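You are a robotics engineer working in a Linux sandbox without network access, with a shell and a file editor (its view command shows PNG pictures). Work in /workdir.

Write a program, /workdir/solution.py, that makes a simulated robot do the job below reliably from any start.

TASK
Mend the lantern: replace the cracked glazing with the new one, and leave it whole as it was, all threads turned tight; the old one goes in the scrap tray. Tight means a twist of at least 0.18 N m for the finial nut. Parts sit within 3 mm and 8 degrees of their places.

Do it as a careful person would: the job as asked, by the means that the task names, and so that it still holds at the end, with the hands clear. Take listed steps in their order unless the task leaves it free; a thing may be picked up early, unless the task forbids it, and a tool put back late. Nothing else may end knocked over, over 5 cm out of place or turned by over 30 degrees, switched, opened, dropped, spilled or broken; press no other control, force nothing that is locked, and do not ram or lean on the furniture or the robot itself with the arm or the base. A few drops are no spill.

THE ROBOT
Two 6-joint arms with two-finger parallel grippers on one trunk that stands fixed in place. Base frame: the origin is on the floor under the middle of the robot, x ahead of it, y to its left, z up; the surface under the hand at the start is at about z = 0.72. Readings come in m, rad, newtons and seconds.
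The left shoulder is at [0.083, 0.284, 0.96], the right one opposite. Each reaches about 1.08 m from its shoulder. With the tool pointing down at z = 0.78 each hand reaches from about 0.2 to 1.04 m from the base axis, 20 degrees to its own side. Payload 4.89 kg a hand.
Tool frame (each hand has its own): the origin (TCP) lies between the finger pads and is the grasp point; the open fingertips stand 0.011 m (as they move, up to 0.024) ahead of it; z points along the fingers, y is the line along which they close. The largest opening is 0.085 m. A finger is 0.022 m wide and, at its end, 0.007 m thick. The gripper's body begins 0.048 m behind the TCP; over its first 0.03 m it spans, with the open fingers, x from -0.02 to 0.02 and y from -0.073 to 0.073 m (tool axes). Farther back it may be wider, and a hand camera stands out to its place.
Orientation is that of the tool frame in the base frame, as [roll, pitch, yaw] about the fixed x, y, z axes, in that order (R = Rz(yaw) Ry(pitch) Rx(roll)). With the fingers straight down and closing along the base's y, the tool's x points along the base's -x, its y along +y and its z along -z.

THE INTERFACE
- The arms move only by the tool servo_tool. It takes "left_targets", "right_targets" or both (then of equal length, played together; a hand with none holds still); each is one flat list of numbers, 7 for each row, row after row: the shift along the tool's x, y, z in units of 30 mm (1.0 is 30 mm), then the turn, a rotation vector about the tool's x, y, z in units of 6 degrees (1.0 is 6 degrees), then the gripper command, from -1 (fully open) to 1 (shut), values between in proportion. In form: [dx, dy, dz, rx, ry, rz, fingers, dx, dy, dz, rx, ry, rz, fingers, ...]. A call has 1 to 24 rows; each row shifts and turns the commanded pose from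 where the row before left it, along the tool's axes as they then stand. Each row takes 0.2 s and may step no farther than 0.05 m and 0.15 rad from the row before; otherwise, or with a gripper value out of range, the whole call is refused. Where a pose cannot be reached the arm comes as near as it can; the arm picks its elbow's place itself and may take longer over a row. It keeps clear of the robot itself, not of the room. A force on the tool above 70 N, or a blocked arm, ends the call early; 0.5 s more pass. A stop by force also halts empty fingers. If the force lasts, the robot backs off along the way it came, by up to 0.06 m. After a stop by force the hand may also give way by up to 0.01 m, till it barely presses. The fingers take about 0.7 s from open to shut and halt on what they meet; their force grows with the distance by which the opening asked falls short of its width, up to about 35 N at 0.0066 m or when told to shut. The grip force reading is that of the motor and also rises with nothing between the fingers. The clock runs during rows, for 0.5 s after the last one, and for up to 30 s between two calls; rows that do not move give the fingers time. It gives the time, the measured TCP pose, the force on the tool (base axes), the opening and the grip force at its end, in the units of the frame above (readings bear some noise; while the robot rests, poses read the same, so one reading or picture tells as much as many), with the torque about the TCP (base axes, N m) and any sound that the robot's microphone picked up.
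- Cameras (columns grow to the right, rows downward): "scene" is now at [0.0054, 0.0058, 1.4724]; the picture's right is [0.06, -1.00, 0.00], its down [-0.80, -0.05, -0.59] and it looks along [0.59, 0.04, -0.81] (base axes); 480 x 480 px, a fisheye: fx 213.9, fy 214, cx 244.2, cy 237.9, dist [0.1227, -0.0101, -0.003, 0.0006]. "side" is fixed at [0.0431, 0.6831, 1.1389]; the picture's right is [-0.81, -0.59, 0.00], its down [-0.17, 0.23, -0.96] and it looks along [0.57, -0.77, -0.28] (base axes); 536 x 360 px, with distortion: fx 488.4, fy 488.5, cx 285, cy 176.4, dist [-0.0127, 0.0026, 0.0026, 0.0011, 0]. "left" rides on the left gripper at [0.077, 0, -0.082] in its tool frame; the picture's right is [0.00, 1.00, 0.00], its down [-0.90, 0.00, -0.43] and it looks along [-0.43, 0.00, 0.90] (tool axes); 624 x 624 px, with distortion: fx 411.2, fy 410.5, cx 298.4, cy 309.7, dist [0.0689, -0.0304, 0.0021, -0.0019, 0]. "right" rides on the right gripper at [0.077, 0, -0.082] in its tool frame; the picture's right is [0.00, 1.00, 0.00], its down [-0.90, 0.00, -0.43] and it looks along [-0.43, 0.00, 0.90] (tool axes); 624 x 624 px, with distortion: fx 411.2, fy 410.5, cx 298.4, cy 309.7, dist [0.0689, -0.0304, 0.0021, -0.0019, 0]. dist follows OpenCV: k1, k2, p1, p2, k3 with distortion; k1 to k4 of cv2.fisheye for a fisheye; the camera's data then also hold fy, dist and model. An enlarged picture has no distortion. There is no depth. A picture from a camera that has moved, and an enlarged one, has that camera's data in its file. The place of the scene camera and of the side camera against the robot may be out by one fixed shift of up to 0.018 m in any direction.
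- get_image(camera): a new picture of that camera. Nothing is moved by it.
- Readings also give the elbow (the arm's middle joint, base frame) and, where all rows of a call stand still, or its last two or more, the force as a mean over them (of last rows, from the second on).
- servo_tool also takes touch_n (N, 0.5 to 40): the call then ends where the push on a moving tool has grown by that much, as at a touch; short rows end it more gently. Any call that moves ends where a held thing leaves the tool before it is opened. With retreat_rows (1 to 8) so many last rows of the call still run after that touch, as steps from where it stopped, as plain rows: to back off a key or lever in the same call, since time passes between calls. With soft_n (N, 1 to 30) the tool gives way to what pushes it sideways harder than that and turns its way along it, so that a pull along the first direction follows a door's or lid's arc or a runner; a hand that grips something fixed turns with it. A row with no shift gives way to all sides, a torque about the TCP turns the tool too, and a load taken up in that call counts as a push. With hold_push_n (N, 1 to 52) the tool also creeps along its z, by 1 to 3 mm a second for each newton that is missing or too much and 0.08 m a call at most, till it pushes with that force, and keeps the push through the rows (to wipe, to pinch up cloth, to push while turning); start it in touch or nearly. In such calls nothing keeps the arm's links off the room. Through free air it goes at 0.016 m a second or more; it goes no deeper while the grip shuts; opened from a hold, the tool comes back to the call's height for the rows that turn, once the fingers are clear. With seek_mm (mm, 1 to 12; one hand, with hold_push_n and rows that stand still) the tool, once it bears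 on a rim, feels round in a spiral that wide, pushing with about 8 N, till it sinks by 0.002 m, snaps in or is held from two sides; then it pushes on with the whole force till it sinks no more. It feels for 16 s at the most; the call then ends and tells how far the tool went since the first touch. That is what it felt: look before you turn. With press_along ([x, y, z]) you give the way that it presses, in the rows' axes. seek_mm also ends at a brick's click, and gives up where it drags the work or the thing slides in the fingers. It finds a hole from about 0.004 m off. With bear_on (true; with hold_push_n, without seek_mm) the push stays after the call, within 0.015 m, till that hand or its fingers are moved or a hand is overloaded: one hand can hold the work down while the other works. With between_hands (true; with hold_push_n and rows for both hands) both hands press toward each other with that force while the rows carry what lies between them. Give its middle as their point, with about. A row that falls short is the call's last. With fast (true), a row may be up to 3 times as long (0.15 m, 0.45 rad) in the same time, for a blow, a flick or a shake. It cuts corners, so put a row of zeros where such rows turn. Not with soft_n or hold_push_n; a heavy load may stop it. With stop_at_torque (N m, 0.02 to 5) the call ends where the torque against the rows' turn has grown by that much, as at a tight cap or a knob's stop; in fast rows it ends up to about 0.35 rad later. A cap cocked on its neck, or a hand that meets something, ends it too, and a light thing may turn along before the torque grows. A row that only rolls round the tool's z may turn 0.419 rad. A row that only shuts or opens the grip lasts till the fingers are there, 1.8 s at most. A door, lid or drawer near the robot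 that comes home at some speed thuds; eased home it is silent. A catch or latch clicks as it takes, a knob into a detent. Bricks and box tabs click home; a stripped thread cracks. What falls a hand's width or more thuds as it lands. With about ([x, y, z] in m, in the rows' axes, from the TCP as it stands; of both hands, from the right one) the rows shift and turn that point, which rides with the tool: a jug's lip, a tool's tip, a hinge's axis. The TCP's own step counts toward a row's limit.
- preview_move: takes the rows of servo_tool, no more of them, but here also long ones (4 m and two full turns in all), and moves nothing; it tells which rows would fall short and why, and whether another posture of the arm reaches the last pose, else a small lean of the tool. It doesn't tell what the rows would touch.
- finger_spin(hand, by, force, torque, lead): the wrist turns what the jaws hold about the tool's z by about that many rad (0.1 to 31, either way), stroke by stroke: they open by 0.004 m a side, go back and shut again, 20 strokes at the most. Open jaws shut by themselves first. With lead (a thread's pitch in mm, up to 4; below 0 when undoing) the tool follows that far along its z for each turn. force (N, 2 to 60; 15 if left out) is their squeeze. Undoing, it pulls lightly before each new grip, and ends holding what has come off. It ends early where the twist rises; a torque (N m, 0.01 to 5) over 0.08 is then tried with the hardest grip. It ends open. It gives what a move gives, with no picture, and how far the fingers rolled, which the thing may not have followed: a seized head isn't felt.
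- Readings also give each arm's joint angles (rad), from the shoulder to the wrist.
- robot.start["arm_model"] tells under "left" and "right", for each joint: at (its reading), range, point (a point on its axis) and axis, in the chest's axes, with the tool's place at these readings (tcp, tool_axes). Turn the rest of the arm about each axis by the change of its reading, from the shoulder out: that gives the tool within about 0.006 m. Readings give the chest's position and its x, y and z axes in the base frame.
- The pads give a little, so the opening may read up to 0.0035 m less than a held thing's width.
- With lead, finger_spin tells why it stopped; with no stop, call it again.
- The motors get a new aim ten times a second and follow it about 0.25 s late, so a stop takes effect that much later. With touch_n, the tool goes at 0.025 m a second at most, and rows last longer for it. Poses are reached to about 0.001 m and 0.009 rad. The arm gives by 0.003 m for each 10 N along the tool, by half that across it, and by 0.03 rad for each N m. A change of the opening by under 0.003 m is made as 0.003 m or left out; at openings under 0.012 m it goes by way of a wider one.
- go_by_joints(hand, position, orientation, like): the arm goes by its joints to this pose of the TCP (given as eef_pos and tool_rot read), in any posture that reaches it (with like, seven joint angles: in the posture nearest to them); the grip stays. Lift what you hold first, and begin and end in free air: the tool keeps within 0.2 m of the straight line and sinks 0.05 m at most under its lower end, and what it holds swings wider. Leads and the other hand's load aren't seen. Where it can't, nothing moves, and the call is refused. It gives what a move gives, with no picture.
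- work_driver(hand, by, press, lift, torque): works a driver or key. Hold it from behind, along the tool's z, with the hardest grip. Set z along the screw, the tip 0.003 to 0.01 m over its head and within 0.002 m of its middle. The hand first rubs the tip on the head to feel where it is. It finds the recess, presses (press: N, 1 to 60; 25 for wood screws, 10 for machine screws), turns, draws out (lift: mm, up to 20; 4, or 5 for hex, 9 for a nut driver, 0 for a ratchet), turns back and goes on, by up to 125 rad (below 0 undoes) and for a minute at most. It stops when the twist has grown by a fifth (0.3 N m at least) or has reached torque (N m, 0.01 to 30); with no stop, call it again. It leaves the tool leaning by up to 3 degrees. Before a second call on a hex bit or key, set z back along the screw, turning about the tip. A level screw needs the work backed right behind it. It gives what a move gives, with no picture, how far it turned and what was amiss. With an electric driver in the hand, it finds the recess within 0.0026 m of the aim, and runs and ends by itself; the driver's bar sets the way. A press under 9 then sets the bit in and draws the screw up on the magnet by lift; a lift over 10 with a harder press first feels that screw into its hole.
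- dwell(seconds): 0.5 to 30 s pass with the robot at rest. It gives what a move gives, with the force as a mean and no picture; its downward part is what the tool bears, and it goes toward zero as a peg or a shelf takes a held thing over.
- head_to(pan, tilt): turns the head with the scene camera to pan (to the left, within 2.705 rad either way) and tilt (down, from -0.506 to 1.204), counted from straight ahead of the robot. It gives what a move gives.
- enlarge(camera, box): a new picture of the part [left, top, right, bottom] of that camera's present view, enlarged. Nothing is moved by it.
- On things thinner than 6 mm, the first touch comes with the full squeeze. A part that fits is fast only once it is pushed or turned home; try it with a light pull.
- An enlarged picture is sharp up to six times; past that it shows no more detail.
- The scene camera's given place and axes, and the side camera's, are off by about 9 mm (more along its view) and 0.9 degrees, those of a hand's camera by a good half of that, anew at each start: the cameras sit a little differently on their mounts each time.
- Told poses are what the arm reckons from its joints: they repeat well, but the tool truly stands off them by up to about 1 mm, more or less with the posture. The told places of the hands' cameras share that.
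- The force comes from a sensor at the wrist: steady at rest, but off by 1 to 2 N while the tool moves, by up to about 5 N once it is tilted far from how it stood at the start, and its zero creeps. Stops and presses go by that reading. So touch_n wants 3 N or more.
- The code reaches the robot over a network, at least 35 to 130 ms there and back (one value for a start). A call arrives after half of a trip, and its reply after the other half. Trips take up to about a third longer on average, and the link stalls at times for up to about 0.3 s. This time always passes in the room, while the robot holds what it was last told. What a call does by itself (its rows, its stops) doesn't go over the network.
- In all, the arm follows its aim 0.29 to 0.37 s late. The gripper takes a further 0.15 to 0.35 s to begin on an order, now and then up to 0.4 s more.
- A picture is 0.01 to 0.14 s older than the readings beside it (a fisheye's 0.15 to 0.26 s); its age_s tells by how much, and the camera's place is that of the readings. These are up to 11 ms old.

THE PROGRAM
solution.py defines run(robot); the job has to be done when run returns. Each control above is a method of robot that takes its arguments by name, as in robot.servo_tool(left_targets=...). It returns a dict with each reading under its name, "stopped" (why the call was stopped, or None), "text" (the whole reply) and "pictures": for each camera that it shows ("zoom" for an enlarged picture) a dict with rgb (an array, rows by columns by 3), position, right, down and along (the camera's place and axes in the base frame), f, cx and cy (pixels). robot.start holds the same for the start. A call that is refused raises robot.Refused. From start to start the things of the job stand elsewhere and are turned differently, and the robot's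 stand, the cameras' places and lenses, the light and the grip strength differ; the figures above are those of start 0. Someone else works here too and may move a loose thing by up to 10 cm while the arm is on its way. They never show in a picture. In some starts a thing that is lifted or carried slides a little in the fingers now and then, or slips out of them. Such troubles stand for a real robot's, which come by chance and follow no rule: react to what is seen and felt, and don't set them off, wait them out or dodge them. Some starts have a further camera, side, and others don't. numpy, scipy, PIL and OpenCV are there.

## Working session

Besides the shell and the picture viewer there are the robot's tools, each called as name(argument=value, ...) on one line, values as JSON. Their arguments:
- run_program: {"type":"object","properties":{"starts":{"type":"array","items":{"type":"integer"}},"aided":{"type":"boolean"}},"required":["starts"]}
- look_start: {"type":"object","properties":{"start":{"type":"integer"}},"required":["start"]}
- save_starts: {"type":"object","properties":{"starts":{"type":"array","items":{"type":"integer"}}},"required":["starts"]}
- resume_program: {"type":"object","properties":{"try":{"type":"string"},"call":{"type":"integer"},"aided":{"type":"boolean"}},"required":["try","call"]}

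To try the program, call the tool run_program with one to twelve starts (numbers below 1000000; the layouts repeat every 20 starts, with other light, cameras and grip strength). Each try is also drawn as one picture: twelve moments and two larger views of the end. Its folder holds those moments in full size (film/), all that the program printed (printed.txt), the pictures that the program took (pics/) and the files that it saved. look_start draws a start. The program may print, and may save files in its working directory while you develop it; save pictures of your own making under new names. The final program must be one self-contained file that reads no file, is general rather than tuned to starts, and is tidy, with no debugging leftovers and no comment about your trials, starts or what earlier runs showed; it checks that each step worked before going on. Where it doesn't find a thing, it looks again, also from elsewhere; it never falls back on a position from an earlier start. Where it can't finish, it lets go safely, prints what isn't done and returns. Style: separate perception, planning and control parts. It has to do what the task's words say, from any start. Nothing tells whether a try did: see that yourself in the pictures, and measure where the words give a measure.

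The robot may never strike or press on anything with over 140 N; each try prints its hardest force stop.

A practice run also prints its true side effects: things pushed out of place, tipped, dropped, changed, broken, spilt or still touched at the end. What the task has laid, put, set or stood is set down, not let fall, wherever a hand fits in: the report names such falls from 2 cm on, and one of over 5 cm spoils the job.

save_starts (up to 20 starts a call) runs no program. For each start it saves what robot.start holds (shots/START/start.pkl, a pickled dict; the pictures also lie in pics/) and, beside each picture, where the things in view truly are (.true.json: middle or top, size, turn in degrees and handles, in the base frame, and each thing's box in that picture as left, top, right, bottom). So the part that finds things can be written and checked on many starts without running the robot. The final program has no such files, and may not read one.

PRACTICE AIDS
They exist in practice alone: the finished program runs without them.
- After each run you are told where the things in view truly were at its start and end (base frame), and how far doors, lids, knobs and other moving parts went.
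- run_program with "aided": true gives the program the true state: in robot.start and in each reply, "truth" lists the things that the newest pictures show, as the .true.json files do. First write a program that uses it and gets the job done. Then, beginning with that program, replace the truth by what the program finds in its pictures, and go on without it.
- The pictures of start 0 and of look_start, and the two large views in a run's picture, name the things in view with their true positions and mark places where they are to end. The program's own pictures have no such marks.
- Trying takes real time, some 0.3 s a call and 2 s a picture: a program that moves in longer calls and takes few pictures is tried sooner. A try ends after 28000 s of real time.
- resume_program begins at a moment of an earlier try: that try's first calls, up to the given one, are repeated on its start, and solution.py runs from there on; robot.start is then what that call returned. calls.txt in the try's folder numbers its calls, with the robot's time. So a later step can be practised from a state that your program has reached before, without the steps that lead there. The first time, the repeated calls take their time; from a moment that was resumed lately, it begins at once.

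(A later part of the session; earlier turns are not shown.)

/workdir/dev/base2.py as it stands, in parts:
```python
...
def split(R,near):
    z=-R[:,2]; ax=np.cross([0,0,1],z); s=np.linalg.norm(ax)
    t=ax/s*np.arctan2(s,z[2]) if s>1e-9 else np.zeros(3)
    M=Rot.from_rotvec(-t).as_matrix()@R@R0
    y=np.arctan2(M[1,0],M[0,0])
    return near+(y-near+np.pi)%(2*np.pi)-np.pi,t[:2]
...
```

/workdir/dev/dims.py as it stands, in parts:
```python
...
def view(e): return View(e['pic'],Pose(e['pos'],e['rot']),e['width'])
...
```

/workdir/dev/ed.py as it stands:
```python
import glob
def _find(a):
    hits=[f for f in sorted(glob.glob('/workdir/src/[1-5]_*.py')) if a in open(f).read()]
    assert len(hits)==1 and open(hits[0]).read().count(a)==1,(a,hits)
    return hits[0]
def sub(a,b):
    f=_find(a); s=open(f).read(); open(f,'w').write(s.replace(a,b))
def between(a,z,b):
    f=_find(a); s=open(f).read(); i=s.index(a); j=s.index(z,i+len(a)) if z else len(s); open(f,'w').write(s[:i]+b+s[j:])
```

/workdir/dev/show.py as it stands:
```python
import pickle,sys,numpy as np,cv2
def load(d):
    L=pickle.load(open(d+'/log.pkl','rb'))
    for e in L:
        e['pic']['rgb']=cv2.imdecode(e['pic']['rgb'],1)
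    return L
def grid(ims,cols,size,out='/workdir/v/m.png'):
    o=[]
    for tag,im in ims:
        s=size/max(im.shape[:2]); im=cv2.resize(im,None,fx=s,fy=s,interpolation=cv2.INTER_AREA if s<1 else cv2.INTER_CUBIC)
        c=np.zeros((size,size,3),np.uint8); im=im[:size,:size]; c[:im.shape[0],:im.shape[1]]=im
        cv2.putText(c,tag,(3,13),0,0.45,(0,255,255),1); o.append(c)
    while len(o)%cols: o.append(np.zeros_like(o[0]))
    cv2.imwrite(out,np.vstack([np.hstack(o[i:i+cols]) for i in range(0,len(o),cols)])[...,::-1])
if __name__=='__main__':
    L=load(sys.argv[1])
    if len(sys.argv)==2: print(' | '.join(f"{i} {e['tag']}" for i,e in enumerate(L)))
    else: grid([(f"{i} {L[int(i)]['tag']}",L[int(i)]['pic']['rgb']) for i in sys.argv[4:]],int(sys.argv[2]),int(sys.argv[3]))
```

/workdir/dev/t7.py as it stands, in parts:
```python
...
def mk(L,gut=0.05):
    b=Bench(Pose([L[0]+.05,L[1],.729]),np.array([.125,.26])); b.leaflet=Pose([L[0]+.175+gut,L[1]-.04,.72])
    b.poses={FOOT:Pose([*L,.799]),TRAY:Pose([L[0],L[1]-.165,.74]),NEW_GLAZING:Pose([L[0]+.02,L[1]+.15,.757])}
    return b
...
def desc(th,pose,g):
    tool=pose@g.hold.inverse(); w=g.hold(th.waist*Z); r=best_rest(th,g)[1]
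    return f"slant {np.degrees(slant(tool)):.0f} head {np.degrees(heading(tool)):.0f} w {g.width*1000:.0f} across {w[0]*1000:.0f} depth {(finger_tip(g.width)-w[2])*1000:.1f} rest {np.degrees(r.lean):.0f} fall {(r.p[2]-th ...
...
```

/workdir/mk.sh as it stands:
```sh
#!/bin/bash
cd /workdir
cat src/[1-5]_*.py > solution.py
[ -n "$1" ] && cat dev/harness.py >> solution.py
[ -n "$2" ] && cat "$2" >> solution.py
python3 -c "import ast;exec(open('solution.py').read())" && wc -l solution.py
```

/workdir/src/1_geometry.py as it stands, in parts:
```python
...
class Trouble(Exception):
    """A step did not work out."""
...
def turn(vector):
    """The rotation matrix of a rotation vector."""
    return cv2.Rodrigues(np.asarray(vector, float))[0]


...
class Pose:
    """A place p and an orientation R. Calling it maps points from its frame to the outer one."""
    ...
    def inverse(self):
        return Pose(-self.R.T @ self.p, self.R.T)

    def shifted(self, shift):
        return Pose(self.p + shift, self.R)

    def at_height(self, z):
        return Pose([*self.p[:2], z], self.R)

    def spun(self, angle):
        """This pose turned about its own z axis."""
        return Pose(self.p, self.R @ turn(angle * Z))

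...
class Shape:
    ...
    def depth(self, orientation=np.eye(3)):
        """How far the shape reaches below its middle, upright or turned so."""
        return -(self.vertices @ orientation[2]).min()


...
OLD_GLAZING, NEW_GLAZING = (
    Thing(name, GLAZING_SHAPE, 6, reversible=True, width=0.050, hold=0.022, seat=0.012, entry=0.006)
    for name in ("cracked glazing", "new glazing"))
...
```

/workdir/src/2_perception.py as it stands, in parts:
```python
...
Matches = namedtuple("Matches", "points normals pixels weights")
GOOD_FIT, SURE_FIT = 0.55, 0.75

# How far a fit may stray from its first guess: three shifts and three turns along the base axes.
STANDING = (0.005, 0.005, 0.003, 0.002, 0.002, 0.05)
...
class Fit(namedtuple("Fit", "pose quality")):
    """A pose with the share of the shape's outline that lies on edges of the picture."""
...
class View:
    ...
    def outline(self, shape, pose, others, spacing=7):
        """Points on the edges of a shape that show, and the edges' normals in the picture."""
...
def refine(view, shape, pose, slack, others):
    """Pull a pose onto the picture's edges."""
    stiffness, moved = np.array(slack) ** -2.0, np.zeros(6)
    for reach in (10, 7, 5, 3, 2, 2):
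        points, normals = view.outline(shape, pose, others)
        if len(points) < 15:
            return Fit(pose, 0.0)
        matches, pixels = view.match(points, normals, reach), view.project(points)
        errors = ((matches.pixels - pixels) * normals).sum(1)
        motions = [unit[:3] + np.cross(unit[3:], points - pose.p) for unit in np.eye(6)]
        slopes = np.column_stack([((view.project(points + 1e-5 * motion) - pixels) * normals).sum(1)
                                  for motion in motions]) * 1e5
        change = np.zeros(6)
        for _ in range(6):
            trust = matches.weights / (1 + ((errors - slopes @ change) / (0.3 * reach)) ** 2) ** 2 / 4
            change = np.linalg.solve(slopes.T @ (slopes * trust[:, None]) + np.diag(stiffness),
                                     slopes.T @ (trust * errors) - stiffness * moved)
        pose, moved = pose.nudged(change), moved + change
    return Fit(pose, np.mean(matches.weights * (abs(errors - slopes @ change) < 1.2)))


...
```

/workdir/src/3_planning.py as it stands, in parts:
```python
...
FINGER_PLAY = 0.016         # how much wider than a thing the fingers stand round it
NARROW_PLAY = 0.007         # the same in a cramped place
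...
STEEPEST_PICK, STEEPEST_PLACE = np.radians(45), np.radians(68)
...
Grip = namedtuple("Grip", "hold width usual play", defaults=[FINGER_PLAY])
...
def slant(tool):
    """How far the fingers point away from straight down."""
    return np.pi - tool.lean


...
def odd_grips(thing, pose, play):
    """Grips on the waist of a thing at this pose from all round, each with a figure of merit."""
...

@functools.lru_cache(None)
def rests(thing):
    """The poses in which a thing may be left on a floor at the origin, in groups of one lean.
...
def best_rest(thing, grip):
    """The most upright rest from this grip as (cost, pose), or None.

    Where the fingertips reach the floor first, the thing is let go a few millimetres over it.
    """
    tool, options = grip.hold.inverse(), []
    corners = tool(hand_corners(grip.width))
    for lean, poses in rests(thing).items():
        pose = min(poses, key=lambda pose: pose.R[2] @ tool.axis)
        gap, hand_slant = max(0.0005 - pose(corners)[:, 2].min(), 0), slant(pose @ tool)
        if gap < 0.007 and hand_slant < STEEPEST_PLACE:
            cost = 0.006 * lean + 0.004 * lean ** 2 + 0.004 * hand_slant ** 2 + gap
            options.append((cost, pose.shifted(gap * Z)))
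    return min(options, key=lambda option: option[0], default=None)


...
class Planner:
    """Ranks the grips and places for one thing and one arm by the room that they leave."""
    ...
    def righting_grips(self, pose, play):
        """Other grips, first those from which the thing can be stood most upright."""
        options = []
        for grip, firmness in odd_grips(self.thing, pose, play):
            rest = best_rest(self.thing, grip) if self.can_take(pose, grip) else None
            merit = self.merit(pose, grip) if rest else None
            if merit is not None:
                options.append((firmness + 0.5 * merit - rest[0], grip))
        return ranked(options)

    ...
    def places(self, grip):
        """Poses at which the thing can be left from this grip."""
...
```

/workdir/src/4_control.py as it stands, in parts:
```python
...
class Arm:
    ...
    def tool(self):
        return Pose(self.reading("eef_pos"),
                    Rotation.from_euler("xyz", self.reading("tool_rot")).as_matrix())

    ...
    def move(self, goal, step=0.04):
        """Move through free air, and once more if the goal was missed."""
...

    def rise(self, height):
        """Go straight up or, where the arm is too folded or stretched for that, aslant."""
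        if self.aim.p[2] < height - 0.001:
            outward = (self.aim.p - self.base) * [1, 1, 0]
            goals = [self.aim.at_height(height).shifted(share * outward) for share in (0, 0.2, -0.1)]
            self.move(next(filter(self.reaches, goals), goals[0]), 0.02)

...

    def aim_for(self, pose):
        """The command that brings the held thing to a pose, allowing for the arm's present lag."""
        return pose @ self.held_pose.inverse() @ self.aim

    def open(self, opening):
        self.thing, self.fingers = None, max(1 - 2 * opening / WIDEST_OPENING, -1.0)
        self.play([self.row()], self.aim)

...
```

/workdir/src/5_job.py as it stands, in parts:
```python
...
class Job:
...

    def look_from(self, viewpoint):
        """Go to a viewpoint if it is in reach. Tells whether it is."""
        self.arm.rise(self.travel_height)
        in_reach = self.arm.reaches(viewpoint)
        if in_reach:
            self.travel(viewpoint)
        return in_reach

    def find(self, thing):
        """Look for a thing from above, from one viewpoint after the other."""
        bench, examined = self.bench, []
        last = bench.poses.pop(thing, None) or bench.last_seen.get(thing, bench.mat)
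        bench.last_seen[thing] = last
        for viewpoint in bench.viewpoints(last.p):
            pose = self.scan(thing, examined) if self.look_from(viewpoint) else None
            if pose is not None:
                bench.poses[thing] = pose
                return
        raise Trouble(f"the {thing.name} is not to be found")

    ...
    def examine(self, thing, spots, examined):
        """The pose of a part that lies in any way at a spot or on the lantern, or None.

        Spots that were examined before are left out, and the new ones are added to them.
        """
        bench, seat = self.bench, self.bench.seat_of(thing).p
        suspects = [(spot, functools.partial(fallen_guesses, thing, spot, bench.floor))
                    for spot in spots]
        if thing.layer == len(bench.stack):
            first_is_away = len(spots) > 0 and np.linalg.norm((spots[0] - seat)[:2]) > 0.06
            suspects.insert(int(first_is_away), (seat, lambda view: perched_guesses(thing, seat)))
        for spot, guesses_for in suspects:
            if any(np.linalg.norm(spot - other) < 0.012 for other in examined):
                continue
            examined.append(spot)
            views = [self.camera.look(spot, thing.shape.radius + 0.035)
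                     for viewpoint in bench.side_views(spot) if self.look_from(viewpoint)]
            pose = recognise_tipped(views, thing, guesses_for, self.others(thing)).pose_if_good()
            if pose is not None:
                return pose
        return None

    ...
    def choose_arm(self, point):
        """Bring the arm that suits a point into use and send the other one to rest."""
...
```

```bash
cd /workdir && cp -r src /tmp/src_021 && python3 - <<'E'
import sys; sys.path.insert(0,'/workdir/dev')
from ed import *
between('    def rise(self, height):','    def aim_for(self, pose):','''    def within_reach(self, goal):
        """This pose or, if the arm is too folded or stretched for it, one a little out or in."""
        outward = (goal.p - self.base) * [1, 1, 0]
        goals = (goal.shifted(share * outward) for share in (0, -0.05, -0.1, 0.2))
        return next(filter(self.reaches, goals), None)

    def rise(self, height):
        if self.aim.p[2] < height - 0.001:
            goal = self.aim.at_height(height)
            self.move(self.within_reach(goal) or goal, 0.02)

    def travel(self, goal, height):
        """Up to a height that clears everything, across, and down to the goal."""
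        self.rise(height)
        over = self.within_reach(goal.at_height(max(height, goal.p[2])))
        if over is None:
            raise Trouble(f"a place is out of the {self.side} arm's reach")
        self.move(over, 0.025 if self.thing else 0.04)
        if goal.p[2] < height:
            self.move(goal, 0.02)

''')
between('    def look_from(self, viewpoint):','    def find(self, thing):','''    def look_from(self, viewpoint):
        """Go to a viewpoint if it is about in reach. Tells whether it is."""
        self.arm.rise(self.travel_height)
        viewpoint = self.arm.within_reach(viewpoint)
        if viewpoint is not None:
            self.travel(viewpoint)
        return viewpoint is not None

''')
sub('''            examined.append(spot)
''','''            examined.append(spot)
            self.choose_arm(spot)
''')
sub('''    return Fit(pose, np.mean(matches.weights * (abs(errors - slopes @ change) < 1.2)))''',
'''    enough = max(len(points), LEAST_SHOWN * len(view.outline(shape, pose, ())[0]))
    return Fit(pose, np.sum(matches.weights * (abs(errors - slopes @ change) < 1.2)) / enough)''')
sub('''GOOD_FIT, SURE_FIT = 0.55, 0.75
''','''GOOD_FIT, SURE_FIT = 0.55, 0.75
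LEAST_SHOWN = 0.4           # a fit counts for less if other things leave less of it in view
''')
sub('''@functools.lru_cache(None)
def rests(thing):''','''def end_grips(thing, pose, play):
    """Grips on the two ends of a lying glazing, for where its sides are out of reach."""
    for spin in np.radians(np.arange(0, 360, 15)) if thing.reversible else ():
        hold = Pose([0, 0, thing.hold], turn(np.pi / 2 * X)).spun(spin)
        if slant(pose @ hold.inverse()) < STEEPEST_PICK:
            yield Grip(hold, 2 * thing.shape.depth(), False, play), 0.0


@functools.lru_cache(None)
def rests(thing):''')
sub('''        if gap < 0.007 and hand_slant < STEEPEST_PLACE:''','''        fingers_abreast = abs(pose.R[2] @ tool.R[:, 1]) < 0.6
        if gap < 0.007 and hand_slant < STEEPEST_PLACE and fingers_abreast:''')
sub('''        for grip, firmness in odd_grips(self.thing, pose, play):''','''        for grip, firmness in (*odd_grips(self.thing, pose, play),
                               *end_grips(self.thing, pose, play)):''')
E
cat > dev/t11.py <<'E'
exec(open('dev/t7.py').read().split("if __name__")[0])
b=mk([.494,.05],.048); b.stack=(); th=OLD_GLAZING
pose=Pose([.6946,-.0813,.7447],turn(.1*Z)@turn(np.pi/2*X)); P=Planner(b,th,base)
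for play in (FINGER_PLAY,NARROW_PLAY):
    gs=P.righting_grips(pose,play); print(len(gs),[desc(th,pose,g) for g in gs[:2]])
pl=P.places(gs[0]); print(pl[0].p,np.degrees(pl[0].lean))
pose=pl[0]; print([desc(th,pose,g) for g in P.righting_grips(pose,FINGER_PLAY)[:2]])
E
python3 dev/t11.py; python3 dev/t10.py; python3 dev/t7.py | tail -12
```

```text
4 ['slant 0 head 6 w 56 across 0 depth -1.8 rest 90 fall 0.0', 'slant 15 head 6 w 56 across 0 depth -1.8 rest 90 fall 0.0']
4 ['slant 0 head 6 w 56 across 0 depth -1.8 rest 90 fall 0.0', 'slant 15 head 6 w 56 across 0 depth -1.8 rest 90 fall 0.0']
[ 0.6 -0.2  0.8] 90.0
['slant 30 head 90 w 58 across 0 depth 12.0 rest 10 fall 0.0', 'slant 30 head -90 w 58 across 0 depth 12.0 rest 10 fall 0.0']
finial nut 0 tray plain plain plain
finial nut 0 plate push[25.9 96.6]s17(4s) push[23.3 86.9]s17(5s) push[ 0. 95.]s17(5s)
finial nut 0 gap push[105.   0.]s17(4s) push[105.   0.]s17(3s) push[105.   0.]s0(3s)
finial nut 0 matedge plain odd odd
finial nut 0 leaflet plain odd odd
finial nut 0 intray odd odd odd
finial nut 122 tray push[ 37.5 -65. ]s17(4s) push[16.8 62.8]s0(3s) push[25.9 96.6]s0(5s)
finial nut 122 plate push[ 0. 90.]s17(4s) push[22.  82.1]s17(3s) odd
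finial nut 122 gap odd push[105.   0.]s0(2s) odd
finial nut 122 matedge odd odd odd
finial nut 122 leaflet push[ -6.5 -24.1]s0(0s) push[-9.1 33.8]s0(1s) push[-16.8  62.8]s0(1s)
finial nut 122 intray push[-7.8 29. ]s0(1s) odd push[-10.4 -38.6]s0(1s)
finial nut 90 tray odd push[22.  82.1]s0(3s) push[ 0. 55.]s0(2s)
finial nut 90 plate push[  0. 100.]s17(3s) push[  0. 100.]s17(4s) push[ 0. 90.]s17(3s)
finial nut 90 gap push[ 53.1 -14.2]s0(1s) push[90.  0.]s0(2s) push[90.  0.]s0(2s)
finial nut 90 matedge odd push[ -0. -40.]s0(5s) odd
finial nut 90 leaflet push[-23.3 -86.9]s0(1s) push[-24.6 -91.8]s0(1s) odd
finial nut 90 intray push[-10.4 -38.6]s0(1s) odd push[ -5.2 -19.3]s17(1s)
roof 0 tray plain plain plain
roof 0 plate plain odd plain
roof 0 gap
roof 0 matedge plain plain plain
roof 0 leaflet
roof 0 intray odd plain plain
roof 180 tray odd odd odd
roof 180 plate odd odd odd
roof 180 gap
roof 180 matedge odd odd odd
roof 180 leaflet odd odd odd
roof 180 intray odd odd odd
cracked glazing 90 tray odd odd odd
cracked glazing 90 plate odd odd odd
cracked glazing 90 gap
cracked glazing 90 matedge odd odd odd
cracked glazing 90 leaflet odd
cracked glazing 90 intray odd odd odd
stuck span [148.7  29.4  -6.7] [  59.8 -420.1  959.9]
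[ 725. -250.  720.] [878.7 170.  985. ]
finial nut lean 0 12 slant 0 head -7 w 25 across 0 depth 5.0 rest 0 fall 0.0 -> 806 [ 115. -200.   15.] slant 0 0.0 1.9
finial nut lean 122 142 slant 17 head 113 w 25 across 0 depth 9.0 rest 45 fall 3.0 -> 289 [ 115.  -200.    20.3] slant 60 0.5 3.0
finial nut lean 90 140 slant 38 head -67 w 25 across -4 depth 9.0 rest 45 fall 0.0 -> 794 [ 115.  -200.    17.3] slant 8 0.6 2.3
roof lean 0 6 slant 0 head 23 w 56 across 0 depth 6.7 rest 0 fall 0.0 -> 785 [ 115. -200.   13.] slant 0 0.0 2.0
roof lean 180 1367 slant 30 head -7 w 65 across 4 depth 12.0 rest 90 fall 0.0 -> 282 [ 115. -200.   28.] slant 60 4.3 3.5
roof lean 90 435 slant 22 head -60 w 65 across 0 depth 12.0 rest 20 fall 0.0 -> 399 [-145.  -260.    10.4] slant 48 1.0 2.5
cracked glazing lean 90 367 slant 15 head -67 w 58 across 0 depth 12.0 rest 160 fall 0.0 -> 488 [ 115.  -200.    34.9] slant 55 1.1 2.4
```

```bash
cd /workdir && sed -i 's/^PARTS=.*; ROUNDS=4/PARTS=(NUT,); ROUNDS=4/' dev/drop.py && ./mk.sh dev dev/drop.py
```

```text
1800 solution.py
```

run_program(starts=[200,201,202,204,205,206,208,209], aided=true)

```text
start 200: the program ran to its end; ended at 1063 s after 865 calls; force stops 0; side effects: lantern finial was dropped, not set down; picture: runs/022_start200/film.png
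truly, at the start (base frame, m): new glazing middle [0.504, 0.278, 0.757], turned 34.0 degrees; lantern roof middle [0.49, 0.05, 0.846], turned -90.0 degrees; finial nut middle [0.49, 0.05, 0.874], turned -90.0 degrees; cracked glazing middle [0.49, 0.05, 0.811], turned -90.0 degrees; lantern scrap top [0.49, -0.115, 0.733], turned -90.0 degrees; scrap tray middle [0.49, -0.115, 0.74], turned -90.0 degrees; lantern foot middle [0.49, 0.05, 0.799], turned -90.0 degrees; stern lantern board middle [0.54, 0.05, 0.724], turned -90.0 degrees; stern lantern leaflet middle [0.818, 0.104, 0.853], turned -86.0 degrees
truly, at the end (base frame, m): new glazing middle [0.504, 0.278, 0.757], turned 34.0 degrees; lantern roof middle [0.49, 0.05, 0.846], turned -90.0 degrees; finial nut middle [0.75, -0.297, 0.73], turned 107.0 degrees; cracked glazing middle [0.49, 0.05, 0.811], turned -90.0 degrees; lantern scrap top [0.475, -0.114, 0.733], turned -89.0 degrees; scrap tray middle [0.475, -0.114, 0.74], turned -89.0 degrees; stern lantern leaflet middle [0.818, 0.104, 0.853], turned -86.0 degrees
EXP  finial nut at [ 152.3 -147.3   18.1] lean 61 err [-0.   0.1  1.1] tilt 60
Trouble: the finial nut slipped out of the fingers.
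EXP  recovered in 154 s
EXP  finial nut at [101.8  55.8  18.3] lean 0 err [-0.6 -0.8  3.3] tilt 0
EXP  recovered in 31 s
EXP  finial nut at [  56.2 -163.    11.7] lean 121 err [ 0.2 -0.6  2.7] tilt 121
EXP  push finial nut [ 545.9 -111.7  740.3] lean 121.2 yaw -23.6
EXP  push finial nut [543.9 -50.1 739.5] lean 120.2 yaw 62.3
Trouble: the finial nut slipped out of the fingers.
EXP  recovered in 341 s
EXP  finial nut at [  67.5 -185.6   11.4] lean 121 err [ 0.  -0.1  1.4] tilt 122
Trouble: the finial nut slipped out of the fingers.
Trouble: the right arm was stopped on its way.
Trouble: the right arm was stopped on its way.
Trouble: the right arm was stopped on its way.
Trouble: the right arm was stopped on its way.
Trouble: the right arm was stopped on its way.
Trouble: the right arm was stopped on its way.
EXP  FAILED Trouble(Trouble('the right arm was stopped on its way'))

start 201: the program ran to its end; ended at 572 s after 419 calls; force stops 0; side effects: lantern finial was dropped, not set down; picture: runs/022_start201/film.png
truly, at the start (base frame, m): new glazing middle [0.601, 0.081, 0.757], turned -21.0 degrees; lantern roof middle [0.59, -0.05, 0.846], turned -90.0 degrees; finial nut middle [0.59, -0.05, 0.874], turned -90.0 degrees; cracked glazing middle [0.59, -0.05, 0.811], turned -90.0 degrees; lantern scrap top [0.59, -0.215, 0.733], turned -90.0 degrees; scrap tray middle [0.59, -0.215, 0.74], turned -90.0 degrees; lantern foot middle [0.59, -0.05, 0.799], turned -90.0 degrees; stern lantern board middle [0.64, -0.05, 0.724], turned -90.0 degrees
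truly, at the end (base frame, m): new glazing middle [0.601, 0.081, 0.757], turned -21.0 degrees; lantern roof middle [0.589, -0.05, 0.846], turned -90.0 degrees; finial nut middle [0.795, 0.192, 0.73], turned -60.0 degrees; cracked glazing middle [0.589, -0.05, 0.811], turned -90.0 degrees; lantern scrap top [0.59, -0.226, 0.733], turned -95.0 degrees; lantern foot middle [0.589, -0.05, 0.799], turned -90.0 degrees; stern lantern board middle [0.64, -0.05, 0.724], turned -90.0 degrees; scrap tray middle [0.59, -0.226, 0.74], turned -95.0 degrees; stern lantern leaflet middle [0.925, -0.003, 0.853], turned -91.0 degrees
EXP  finial nut at [  3.4 -91.6   9.1] lean 121 err [ 0.9  0.2 -0.9] tilt 122
Trouble: the finial nut slipped out of the fingers.
EXP  recovered in 308 s
EXP  finial nut at [ 50.8 -75.4  18.4] lean 0 err [-0.8 -0.4  3.4] tilt 0
EXP  recovered in 34 s
EXP  finial nut at [141.7 -61.8  17.2] lean 0 err [-0.7 -0.9  2.2] tilt 0
EXP  recovered in 32 s
Traceback (most recent call last):

start 202: the program ran to its end; ended at 889 s after 567 calls; force stops 0; side effects: lantern finial was dropped, not set down; picture: runs/022_start202/film.png
truly, at the start (base frame, m): new glazing middle [0.662, 0.174, 0.757], turned 166.0 degrees; lantern roof middle [0.64, -0.05, 0.846], turned -90.0 degrees; finial nut middle [0.64, -0.05, 0.874], turned -90.0 degrees; cracked glazing middle [0.64, -0.05, 0.811], turned -90.0 degrees; lantern scrap top [0.64, -0.215, 0.733], turned -90.0 degrees; lantern foot middle [0.64, -0.05, 0.799], turned -90.0 degrees; scrap tray middle [0.64, -0.215, 0.74], turned -90.0 degrees; stern lantern board middle [0.69, -0.05, 0.724], turned -90.0 degrees
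truly, at the end (base frame, m): new glazing middle [0.662, 0.174, 0.757], turned 166.0 degrees; lantern roof middle [0.638, -0.05, 0.846], turned -88.0 degrees; finial nut middle [0.49, -0.308, 0.735], turned -135.0 degrees; cracked glazing middle [0.638, -0.05, 0.811], turned -88.0 degrees; lantern scrap top [0.639, -0.216, 0.733], turned -90.0 degrees; scrap tray middle [0.639, -0.216, 0.74], turned -90.0 degrees; lantern foot middle [0.638, -0.05, 0.799], turned -88.0 degrees; stern lantern board middle [0.69, -0.05, 0.724], turned -90.0 degrees
EXP  finial nut at [151.2 -11.3   9.8] lean 121 err [-1.   0.  -0.2] tilt 122
EXP  recovered in 208 s
EXP  finial nut at [  87.3 -132.2    9.9] lean 122 err [-1.   0.1 -0.1] tilt 122
EXP  recovered in 167 s
EXP  finial nut at [  79.7 -143.2    7.2] lean 122 err [-0.6  0.3 -2.8] tilt 122
EXP  recovered in 260 s
EXP  finial nut at [141.6 -68.9  17.6] lean 0 err [-1.8 -1.3  2.6] tilt 0
EXP  recovered in 34 s

start 204: the program ran to its end; ended at 753 s after 562 calls; force stops 0; side effects: lantern finial was dropped, not set down; picture: runs/022_start204/film.png
truly, at the start (base frame, m): new glazing middle [0.627, 0.238, 0.757], turned -107.0 degrees; lantern roof middle [0.64, 0.05, 0.846], turned -90.0 degrees; finial nut middle [0.64, 0.05, 0.874], turned -90.0 degrees; cracked glazing middle [0.64, 0.05, 0.811], turned -90.0 degrees; lantern scrap top [0.64, -0.115, 0.733], turned -90.0 degrees; scrap tray middle [0.64, -0.115, 0.74], turned -90.0 degrees; lantern foot middle [0.64, 0.05, 0.799], turned -90.0 degrees; stern lantern board middle [0.69, 0.05, 0.724], turned -90.0 degrees
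truly, at the end (base frame, m): new glazing middle [0.627, 0.238, 0.757], turned -107.0 degrees; lantern roof middle [0.64, 0.052, 0.846], turned -90.0 degrees; finial nut middle [0.752, -0.048, 0.744], turned 15.0 degrees; cracked glazing middle [0.64, 0.051, 0.811], turned -90.0 degrees; lantern scrap top [0.639, -0.133, 0.733], turned -93.0 degrees; stern lantern board middle [0.69, 0.05, 0.724], turned -90.0 degrees; scrap tray middle [0.639, -0.133, 0.74], turned -93.0 degrees; lantern foot middle [0.64, 0.051, 0.799], turned -90.0 degrees; stern lantern leaflet middle [0.975, 0.036, 0.853], turned -91.0 degrees
EXP  finial nut at [ 168.9 -271.3    2.9] lean 121 err [ 0.9 -0.2  2.9] tilt 121
EXP  recovered in 203 s
EXP  finial nut at [ 122.6 -136.9   17.1] lean 0 err [0.6 1.2 2.1] tilt 0
EXP  recovered in 30 s
EXP  finial nut at [89.6 -5.9 11.4] lean 121 err [1.5 0.1 1.4] tilt 122
EXP  recovered in 157 s
EXP  finial nut at [-48.4 -91.9  11.2] lean 121 err [0.6 0.4 1.2] tilt 122
EXP  recovered in 152 s

start 205: the program ran to its end; ended at 401 s after 363 calls; force stops 0; side effects: none; picture: runs/022_start205/film.png
truly, at the start (base frame, m): new glazing middle [0.689, 0.259, 0.757], turned 131.0 degrees; lantern roof middle [0.69, 0.05, 0.846], turned -90.0 degrees; finial nut middle [0.69, 0.05, 0.874], turned -90.0 degrees; cracked glazing middle [0.69, 0.05, 0.811], turned -90.0 degrees; lantern scrap top [0.69, -0.115, 0.733], turned -90.0 degrees; scrap tray middle [0.69, -0.115, 0.74], turned -90.0 degrees; lantern foot middle [0.69, 0.05, 0.799], turned -90.0 degrees
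truly, at the end (base frame, m): new glazing middle [0.689, 0.259, 0.757], turned 131.0 degrees; lantern roof middle [0.691, 0.05, 0.846], turned -90.0 degrees; finial nut middle [0.719, 0.012, 0.764], turned -12.0 degrees; cracked glazing middle [0.691, 0.05, 0.811], turned -90.0 degrees; lantern scrap top [0.69, -0.115, 0.733], turned -90.0 degrees; lantern foot middle [0.691, 0.05, 0.799], turned -90.0 degrees; stern lantern board middle [0.74, 0.05, 0.724], turned -90.0 degrees; scrap tray middle [0.69, -0.115, 0.74], turned -90.0 degrees; stern lantern leaflet middle [1.011, 0.011, 0.853], turned -93.0 degrees
EXP  finial nut at [ 28.1 -39.7  38.9] lean 0 err [ 0.4 -1.4  3.9] tilt 0
EXP  push finial nut [718.8  12.3 765.5] lean 0.0 yaw 2.6
Trouble: the hand has no room at the finial nut.
EXP  push finial nut [718.8  12.2 765.6] lean 0.0 yaw 2.6
Trouble: the hand has no room at the finial nut.
EXP  push finial nut [719.   12.4 765.7] lean 0.0 yaw 2.3
Trouble: the hand has no room at the finial nut.
EXP  push finial nut [718.7  12.4 765.6] lean 0.0 yaw 2.8
Trouble: the hand has no room at the finial nut.
EXP  push finial nut [718.8  12.2 765.3] lean 0.0 yaw 2.5
Trouble: the hand has no room at the finial nut.
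EXP  push finial nut [719.1  12.4 765.6] lean 0.0 yaw 2.5
Trouble: the hand has no room at the finial nut.
EXP  FAILED Trouble(Trouble('the hand has no room at the finial nut'))

start 206: the program ran to its end; ended at 403 s after 448 calls; force stops 0; side effects: none; picture: runs/022_start206/film.png
truly, at the start (base frame, m): new glazing middle [0.692, 0.25, 0.757], turned 126.0 degrees; lantern roof middle [0.69, 0.05, 0.846], turned -90.0 degrees; finial nut middle [0.69, 0.05, 0.874], turned -90.0 degrees; cracked glazing middle [0.69, 0.05, 0.811], turned -90.0 degrees; lantern scrap top [0.69, -0.115, 0.733], turned -90.0 degrees; scrap tray middle [0.69, -0.115, 0.74], turned -90.0 degrees; lantern foot middle [0.69, 0.05, 0.799], turned -90.0 degrees; stern lantern board middle [0.74, 0.05, 0.724], turned -90.0 degrees
truly, at the end (base frame, m): new glazing middle [0.692, 0.25, 0.757], turned 126.0 degrees; lantern roof middle [0.69, 0.049, 0.846], turned -90.0 degrees; finial nut middle [1.021, -0.43, 0.733], turned -37.0 degrees; cracked glazing middle [0.69, 0.049, 0.811], turned -90.0 degrees; lantern scrap top [0.663, -0.119, 0.733], turned -86.0 degrees; lantern foot middle [0.69, 0.049, 0.799], turned -90.0 degrees; stern lantern board middle [0.74, 0.05, 0.724], turned -90.0 degrees
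Trouble: the finial nut slipped out of the fingers.
EXP  finial nut at [ 333.  -479.     1.6] lean 90 err [ 1.4 -0.7 -2.4] tilt 90
Trouble: a place is out of the right arm's reach.
Trouble: a place is out of the right arm's reach.
Trouble: a place is out of the right arm's reach.
Trouble: a place is out of the right arm's reach.
Trouble: a place is out of the right arm's reach.
Trouble: a place is out of the right arm's reach.
EXP  FAILED Trouble(Trouble("a place is out of the right arm's reach"))

start 208: the program ran to its end; ended at 1126 s after 733 calls; force stops 0; side effects: lantern finial was dropped, not set down; picture: runs/022_start208/film.png
truly, at the start (base frame, m): new glazing middle [0.589, 0.135, 0.757], turned -23.0 degrees; lantern roof middle [0.64, -0.1, 0.846], turned -90.0 degrees; finial nut middle [0.64, -0.1, 0.874], turned -90.0 degrees; cracked glazing middle [0.64, -0.1, 0.811], turned -90.0 degrees; lantern scrap top [0.64, -0.265, 0.733], turned -90.0 degrees; scrap tray middle [0.64, -0.265, 0.74], turned -90.0 degrees; lantern foot middle [0.64, -0.1, 0.799], turned -90.0 degrees
truly, at the end (base frame, m): new glazing middle [0.589, 0.135, 0.757], turned -23.0 degrees; lantern roof middle [0.641, -0.1, 0.846], turned -90.0 degrees; finial nut middle [0.758, -0.166, 0.742], turned -127.0 degrees; cracked glazing middle [0.641, -0.1, 0.811], turned -90.0 degrees; lantern scrap top [0.64, -0.265, 0.733], turned -90.0 degrees; stern lantern board middle [0.69, -0.1, 0.724], turned -90.0 degrees; lantern foot middle [0.641, -0.1, 0.799], turned -90.0 degrees; stern lantern leaflet middle [0.967, -0.164, 0.853], turned -90.0 degrees; scrap tray middle [0.64, -0.265, 0.74], turned -90.0 degrees
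EXP  finial nut at [  76.1 -207.4   17.6] lean 0 err [ 0.2 -0.4  2.6] tilt 0
EXP  recovered in 34 s
EXP  finial nut at [ 118.9 -217.4   12.8] lean 121 err [ 0.9 -2.2  2.8] tilt 122
EXP  recovered in 182 s
EXP  finial nut at [118.5 -65.   10.7] lean 90 err [ 1.6  0.  -2.3] tilt 90
Trouble: the finial nut is not to be found.
Trouble: the finial nut is not to be found.
Trouble: the finial nut is not to be found.
EXP  FAILED _Over()

start 209: the program ran to its end; ended at 631 s after 474 calls; force stops 0; side effects: lantern finial was dropped, not set down; picture: runs/022_start209/film.png
truly, at the start (base frame, m): new glazing middle [0.524, 0.158, 0.757], turned -118.0 degrees; lantern roof middle [0.49, 0.05, 0.846], turned -90.0 degrees; finial nut middle [0.49, 0.05, 0.874], turned -90.0 degrees; cracked glazing middle [0.49, 0.05, 0.811], turned -90.0 degrees; lantern scrap top [0.49, -0.115, 0.733], turned -90.0 degrees; stern lantern leaflet middle [0.803, 0.023, 0.853], turned -86.0 degrees; scrap tray middle [0.49, -0.115, 0.74], turned -90.0 degrees; stern lantern board middle [0.54, 0.05, 0.724], turned -90.0 degrees; lantern foot middle [0.49, 0.05, 0.799], turned -90.0 degrees
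truly, at the end (base frame, m): new glazing middle [0.524, 0.158, 0.757], turned -118.0 degrees; lantern roof middle [0.491, 0.05, 0.846], turned -90.0 degrees; finial nut middle [0.604, -0.088, 0.744], turned -45.0 degrees; cracked glazing middle [0.491, 0.05, 0.811], turned -90.0 degrees; lantern scrap top [0.489, -0.161, 0.733], turned -117.0 degrees; scrap tray middle [0.489, -0.161, 0.74], turned -117.0 degrees; stern lantern board middle [0.54, 0.05, 0.724], turned -90.0 degrees; lantern foot middle [0.491, 0.05, 0.799], turned -90.0 degrees; stern lantern leaflet middle [0.803, 0.023, 0.853], turned -86.0 degrees
EXP  finial nut at [96.  26.7 17.8] lean 0 err [0.4 0.5 2.8] tilt 0
EXP  recovered in 30 s
EXP  finial nut at [ 36.2 -81.4  12.5] lean 121 err [ 2.7 -1.4  2.5] tilt 122
EXP  recovered in 153 s
EXP  finial nut at [ 64.6 -74.5   8.3] lean 120 err [ 1.3  0.5 -0.7] tilt 121
EXP  recovered in 128 s
EXP  finial nut at [  3.8 -99.9   9.6] lean 122 err [ 1.4  0.1 -0.4] tilt 122
EXP  recovered in 116 s
```

```bash
cd /workdir && echo == 201 && tail -22 runs/022_start201/out.txt | cut -c1-200; echo == 200; grep -n -B12 -m1 "was stopped on its way" runs/022_start200/out.txt | cut -c1-230;  tail -8 runs/022_start200/out.txt | cut -c1-230
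```

```text
== 201
         ~~~~~~~~~~~~~~~~~~~~~~~~~~~~~~~~~^^^^^^^^^^^
  File "solution.py", line 1786, in _experiment
    j.travel(hand_pose(p,rng.uniform(-1,1),rng.choice([-1,1])*ang*X))
    ~~~~~~~~^^^^^^^^^^^^^^^^^^^^^^^^^^^^^^^^^^^^^^^^^^^^^^^^^^^^^^^^^
  File "solution.py", line 1408, in travel
    self.arm.travel(goal, self.travel_height + headroom)
    ~~~~~~~~~~~~~~~^^^^^^^^^^^^^^^^^^^^^^^^^^^^^^^^^^^^^
  File "solution.py", line 1728, in wrapper
    t=_time.process_time(); r=f(*a,**k); after(a,r,_time.process_time()-t); return r
                              ~^^^^^^^^
  File "solution.py", line 1093, in travel
    self.move(over, 0.025 if self.thing else 0.04)
    ~~~~~~~~~^^^^^^^^^^^^^^^^^^^^^^^^^^^^^^^^^^^^^
  File "solution.py", line 1728, in wrapper
    t=_time.process_time(); r=f(*a,**k); after(a,r,_time.process_time()-t); return r
                              ~^^^^^^^^
  File "solution.py", line 1063, in move
    if self.play(self.rows_to(goal, step) + [self.row()], goal):
       ~~~~~~~~~^^^^^^^^^^^^^^^^^^^^^^^^^^^^^^^^^^^^^^^^^^^^^^^
  File "solution.py", line 1053, in play
    raise Dropped(thing)
<run_path>.Dropped: the finial nut slipped out of the fingers
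== 200
138-p125 c620 see scrap tray [still_there<take_stock] q0.80 [ 476.6 -113.7  740.4] lean 0.0 yaw 1.2 err [1.6 0.3 0.4] tilt 0
139-p126 c624 see new glazing [still_there<take_stock] q0.85 [503.4 278.8 758. ] lean 0.2 yaw 4.4 err [-0.6  0.8  1. ] tilt 0
140-p127 c628 see lantern [still_there<take_stock] q0.80 [489.6  50.3 799.4] lean 0.1 yaw 0.1 err [-0.4  0.3  0.4] tilt 0
141-p128 c632 see scrap tray [still_there<take_stock] q0.80 [ 476.7 -113.6  740.4] lean 0.0 yaw 1.2 err [1.7 0.4 0.4] tilt 0
142-p129 c636 see new glazing [still_there<take_stock] q0.83 [503.5 278.8 758.1] lean 0.1 yaw 4.4 err [-0.5  0.8  1.1] tilt 0
143-p134 tipped finial nut views 3 q0.78 [ 750.  -296.3  729.6] lean 121.4 yaw -172.5 err [ 0.   0.7 -0.4] tilt 122 cpu 28
144-p134 c653 scan finial nut q0.78 [ 750.  -296.3  729.6] lean 121.4 yaw -172.5 err [ 0.   0.7 -0.4] tilt 122 cpu 28.7
145-p135 c657 see finial nut [still_there<hover_over] q0.74 [ 749.7 -296.2  730.9] lean 121.6 yaw -169.6 err [-0.3  0.8  0.9] tilt 122
146-grip finial nut right usual False play 16 slant 39 head 8 w 25 across -4 depth 9 rest 45 room 17.4
147-   preview reaches<within_reach<travel right hand would fall short: row 2 (row 2: joint 3 at its end (1 is at the shoulder); short by 0.012 m and 0.244 rad; no
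148-   preview reaches<within_reach<travel right hand would fall short: row 2 (row 2: joint 3 at its end (1 is at the shoulder); short by 0.001 m and 0.14 rad; no 
149-   c667 t900.3 move<travel<travel [0.7329, -0.2975, 0.9281] F[1.4, 1.8, -0.3] T0.16 w0.0408 stopped in row 11 (right hand): the arm was blocked; the commanded pose is now the measure 
150:Trouble: the right arm was stopped on its way.
p170 c848 see finial nut [still_there<take_stock] q0.73 [ 749.9 -296.4  730.9] lean 121.6 yaw -170.6 err [-0.1  0.6  0.9] tilt 122
p171 c853 see finial nut [still_there<hover_over] q0.75 [ 749.7 -296.4  731.3] lean 121.5 yaw -170.7 err [-0.3  0.6  1.3] tilt 122
grip finial nut right usual False play 16 slant 39 head 8 w 25 across -4 depth 9 rest 45 room 17.5
   preview reaches<within_reach<travel right hand would fall short: row 2 (row 2: joint 3 at its end (1 is at the shoulder); short by 0.011 m and 0.244 rad; no
   preview reaches<within_reach<travel right hand would fall short: row 2 (row 2: joint 3 at its end (1 is at the shoulder); short by 0.001 m and 0.14 rad; no 
   c863 t1061.9 move<travel<travel [0.7302, -0.2988, 0.9288] F[1.3, 2.2, -0.8] T0.18 w0.0408 stopped in row 10 (right hand): the arm was blocked; the commanded pose is now the measure 
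Trouble: the right arm was stopped on its way.
EXP  FAILED Trouble(Trouble('the right arm was stopped on its way'))
```

```bash
cd /workdir && echo == 208; awk '/EXP drop/{n++} n>=3' runs/022_start208/out.txt | grep -v "^   preview" | cut -c1-190 | head -50; echo == 206; head -40 runs/022_start206/out.txt | tail -32 | cut -c1-200
```

```text
== 208
EXP drop finial nut at [ 57.  -99.2 115.9] tilt 26
p63 c328 see lantern [still_there<take_stock] q0.79 [ 641.1 -101.   799.4] lean 0.1 yaw 0.0 err [ 0.1 -1.   0.4] tilt 0
p64 c332 see scrap tray [still_there<take_stock] q0.79 [ 643.  -265.6  740.2] lean 0.0 yaw -0.0 err [ 3.  -0.6  0.2] tilt 0
p65 c336 see new glazing [still_there<take_stock] q0.86 [589.7 134.3 757.2] lean 0.1 yaw 6.8 err [ 0.7 -0.7  0.2] tilt 0
p70 tipped finial nut views 3 q0.64 [ 759.6 -166.   739.7] lean 89.9 yaw 11.7 err [ 1.6  0.  -2.3] tilt 90 cpu 32
p70 c353 scan finial nut q0.64 [ 759.6 -166.   739.7] lean 89.9 yaw 11.7 err [ 1.6  0.  -2.3] tilt 90 cpu 32.9
EXP  finial nut at [118.5 -65.   10.7] lean 90 err [ 1.6  0.  -2.3] tilt 90
p71 c357 see finial nut [still_there<hover_over] q0.48 None 
p76 tipped finial nut views 3 q0.51 [ 759.6 -166.   738.5] lean 91.3 yaw 105.1 err [ 1.6 -0.  -3.5] tilt 90 cpu 31
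p79 tipped finial nut views 3 q0.16 [660.3 -99.4 910. ] lean 4.7 yaw -3.8 err [-97.7  66.6 168. ] tilt 90 cpu 21
p79 c386 scan finial nut q0.16 None  cpu 53.6
p81 c391 scan finial nut q0.23 None  cpu 0.6
p83 c396 scan finial nut q0.16 None  cpu 0.6
p85 c401 scan finial nut q0.29 None  cpu 0.4
p87 c406 scan finial nut q0.26 None  cpu 0.5
p89 c411 scan finial nut q0.23 None  cpu 0.6
p91 c416 scan finial nut q0.18 None  cpu 0.5
Trouble: the finial nut is not to be found.
p92 c420 see lantern [still_there<take_stock] q0.78 [ 641.1 -101.   799. ] lean 0.1 yaw -0.0 err [ 0.1 -1.   0. ] tilt 0
p93 c424 see scrap tray [still_there<take_stock] q0.78 [ 643.1 -265.7  740.2] lean 0.0 yaw -0.1 err [ 3.1 -0.7  0.2] tilt 0
p94 c429 see new glazing [still_there<take_stock] q0.86 [589.7 134.4 757.2] lean 0.1 yaw 6.7 err [ 0.7 -0.6  0.2] tilt 0
p95 c433 see lantern [still_there<take_stock] q0.80 [ 640.9 -101.   799. ] lean 0.0 yaw 0.1 err [-0.1 -1.  -0. ] tilt 0
p96 c437 see scrap tray [still_there<take_stock] q0.80 [ 643.3 -265.5  740.2] lean 0.0 yaw -0.1 err [ 3.3 -0.5  0.2] tilt 0
p97 c441 see new glazing [still_there<take_stock] q0.87 [589.8 134.2 757.1] lean 0.1 yaw 6.8 err [ 0.8 -0.8  0.1] tilt 0
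p102 tipped finial nut views 3 q0.57 [ 759.4 -166.8  740.8] lean 90.3 yaw 105.3 err [ 1.4 -0.8 -1.2] tilt 90 cpu 29
p102 c459 scan finial nut q0.57 [ 759.4 -166.8  740.8] lean 90.3 yaw 105.3 err [ 1.4 -0.8 -1.2] tilt 90 cpu 29.3
p103 c463 see finial nut [still_there<hover_over] q0.52 None 
p108 tipped finial nut views 3 q0.64 [ 759.5 -166.1  739.7] lean 89.9 yaw 11.6 err [ 1.5 -0.1 -2.3] tilt 90 cpu 27
p108 c480 scan finial nut q0.64 [ 759.5 -166.1  739.7] lean 89.9 yaw 11.6 err [ 1.5 -0.1 -2.3] tilt 90 cpu 28.1
p109 c483 see finial nut [still_there<hover_over] q0.40 None 
p114 tipped finial nut views 3 q0.58 [ 759.4 -166.7  740.7] lean 90.2 yaw 105.2 err [ 1.4 -0.7 -1.3] tilt 90 cpu 31
p114 c500 scan finial nut q0.58 [ 759.4 -166.7  740.7] lean 90.2 yaw 105.2 err [ 1.4 -0.7 -1.3] tilt 90 cpu 31.6
p115 c503 see finial nut [still_there<hover_over] q0.54 None 
p120 tipped finial nut views 3 q0.55 [ 759.3 -166.4  740.4] lean 89.8 yaw 8.2 err [ 1.3 -0.4 -1.6] tilt 90 cpu 26
p123 tipped finial nut views 3 q0.18 [615.6 -98.7 889.6] lean 35.5 yaw 3.3 err [-142.4   67.3  147.6] tilt 90 cpu 19
p123 c532 scan finial nut q0.18 None  cpu 45.7
p125 c537 scan finial nut q0.22 None  cpu 0.5
p127 c542 scan finial nut q0.16 None  cpu 0.5
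p129 c547 scan finial nut q0.38 None  cpu 0.5
p131 c552 scan finial nut q0.27 None  cpu 0.5
p133 c557 scan finial nut q0.24 None  cpu 0.5
p135 c562 scan finial nut q0.16 None  cpu 0.5
Trouble: the finial nut is not to be found.
p136 c566 see lantern [still_there<take_stock] q0.79 [ 641.1 -101.   799. ] lean 0.1 yaw 0.0 err [ 0.1 -1.  -0. ] tilt 0
p137 c570 see scrap tray [still_there<take_stock] q0.79 [ 643.  -265.6  740.2] lean 0.0 yaw -0.1 err [ 3.  -0.6  0.2] tilt 0
p138 c574 see new glazing [still_there<take_stock] q0.85 [590.  134.3 757.3] lean 0.1 yaw 6.8 err [ 1.  -0.7  0.3] tilt 0
p139 c578 see lantern [still_there<take_stock] q0.78 [ 641.1 -101.   799.3] lean 0.1 yaw -0.0 err [ 0.1 -1.   0.3] tilt 0
p140 c583 see scrap tray [still_there<take_stock] q0.78 [ 642.9 -265.5  740.2] lean 0.0 yaw -0.2 err [ 2.9 -0.5  0.2] tilt 0
p141 c587 see new glazing [still_there<take_stock] q0.87 [589.6 134.5 757.2] lean 0.1 yaw 6.8 err [ 0.6 -0.5  0.2] tilt 0
p146 tipped finial nut views 3 q0.57 [ 759.5 -166.1  738.9] lean 90.9 yaw 93.9 err [ 1.5 -0.1 -3.1] tilt 90 cpu 24
== 206
p16 c78 see finial nut [approach<close_in] q0.82 [689.4  49.4 874.9] lean 0.3 yaw -14.7 err [-0.6 -0.6  0.9] tilt 0
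p17 c80 see finial nut [approach<close_in] q0.79 [689.5  49.4 874.2] lean 0.3 yaw -13.8 err [-0.5 -0.6  0.2] tilt 0
   c124 t162.3 strain<comes_free<undo [0.6897, 0.0495, 0.8933] F[0.2, 0.5, -9.3] T0.02 w0.0252  
   c136 t182.9 probe<pick<take [0.69, 0.0488, 0.9185] F[0.2, -0.4, -0.3] T0.0 w0.0 stopped in row 5 (right hand): the held thing left the tool; the commanded pose is now the 
Trouble: the finial nut slipped out of the fingers.
p18 c144 see lantern [still_there<take_stock] q0.77 [689.5  48.7 798.9] lean 0.0 yaw 0.1 err [-0.5 -0.3 -0.1] tilt 0
p19 c148 see scrap tray [still_there<take_stock] q0.77 [ 691.8 -115.7  739.9] lean 0.0 yaw 0.0 err [ 1.8 -0.7 -0.1] tilt 0
   preview reaches<within_reach<look_from right hand would fall short: row 4 (row 4: joint 3 at its end (1 is at the shoulder); short by 0.035 m and 0.0 rad; no c
p20 c153 see new glazing [still_there<take_stock] q0.88 [691.7 249.3 757.3] lean 0.1 yaw 36.2 err [-0.3 -0.7  0.3] tilt 0
p24 tipped finial nut views 3 q0.86 [689.8  48.2 880.1] lean 0.1 yaw 15.4 err [-0.2 -0.8  0.1] tilt 0 cpu 20
p24 c169 scan finial nut q0.86 [689.8  48.2 880.1] lean 0.1 yaw 15.4 err [-0.2 -0.8  0.1] tilt 0 cpu 19.9
p25 c173 see finial nut [still_there<hover_over] q0.86 [689.2  48.5 880.7] lean 0.1 yaw 15.2 err [-0.8 -0.5  0.7] tilt 0
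grip finial nut right usual True play 16 slant 0 head 15 w 25 across 0 depth 5 rest 0 room 8.6
p26 c180 see finial nut [approach<close_in] q0.89 [689.3  48.7 880.5] lean 0.1 yaw 14.8 err [-0.7 -0.3  0.5] tilt 0
p27 c182 see finial nut [approach<close_in] q0.75 [689.2  48.4 880.1] lean 0.1 yaw 14.6 err [-0.8 -0.6  0.1] tilt 0
p28 c193 hold finial nut [pick<take] q0.86 [-0.3  0.5 13.1] lean 0.3 at [689.7  47.5 903.1] err [-0.3 -0.5  0.1] tilt 0
   c197 t270.2  [0.7795, -0.107, 0.9162] F[-1.2, 1.2, -0.7] T-0.09 w0.0851  ['heard: thud']
EXP drop finial nut at [  89.2 -155.1  117.4] tilt 29
p29 c203 see lantern [still_there<take_stock] q0.79 [689.4  48.2 798.7] lean 0.0 yaw 0.2 err [-0.6 -0.8 -0.3] tilt 0
p30 c207 see scrap tray [still_there<take_stock] q0.79 [ 664.2 -119.3  739.9] lean 0.0 yaw 4.0 err [ 1.2 -0.3 -0.1] tilt 0
   preview reaches<within_reach<look_from right hand would fall short: row 4 (row 4: joint 3 at its end (1 is at the shoulder); short by 0.039 m and 0.0 rad; no c
p31 c212 see new glazing [still_there<take_stock] q0.88 [691.8 249.  757.1] lean 0.2 yaw 36.3 err [-0.2 -1.   0.1] tilt 0
   preview reaches<within_reach<look_from right hand would fall short: row 3, 4 (row 3: joint 3 at its end (1 is at the shoulder); short by 0.007 m and 0.0 rad; n
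   preview reaches<within_reach<look_from right hand would fall short: row 4 (row 4: joint 3 at its end (1 is at the shoulder); short by 0.023 m and 0.0 rad; no c
   preview reaches<within_reach<look_from right hand would fall short: row 1, 2, 3, 4 (row 1: joint 3 at its end (1 is at the shoulder); short by 0.007 m and 0.05
   preview reaches<within_reach<look_from right hand would fall short: row 2, 3, 4 (row 2: joint 3 at its end (1 is at the shoulder); short by 0.021 m and 0.279 r
   preview reaches<within_reach<look_from right hand would fall short: row 3, 4 (row 3: joint 3 at its end (1 is at the shoulder); short by 0.014 m and 0.279 rad;
   preview reaches<within_reach<look_from right hand would fall short: row 1, 2, 3, 4 (row 1: joint 3 at its end (1 is at the shoulder); short by 0.055 m and 0.26
   preview reaches<within_reach<look_from right hand would fall short: row 1, 2, 3, 4 (row 1: joint 3 at its end (1 is at the shoulder); short by 0.007 m and 0.05
   preview reaches<within_reach<look_from right hand would fall short: row 2, 3, 4 (row 2: joint 3 at its end (1 is at the shoulder); short by 0.022 m and 0.279 r
   preview reaches<within_reach<look_from right hand would fall short: row 3, 4 (row 3: joint 3 at its end (1 is at the shoulder); short by 0.014 m and 0.279 rad;
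   preview reaches<within_reach<look_from right hand would fall short: row 1, 2, 3, 4 (row 1: joint 3 at its end (1 is at the shoulder); short by 0.055 m and 0.26
```

```bash
cd /workdir && python3 dev/show.py runs/022_start208 4 300 68 69 70 71 103 109 100 101
```

```text
(no output)
```

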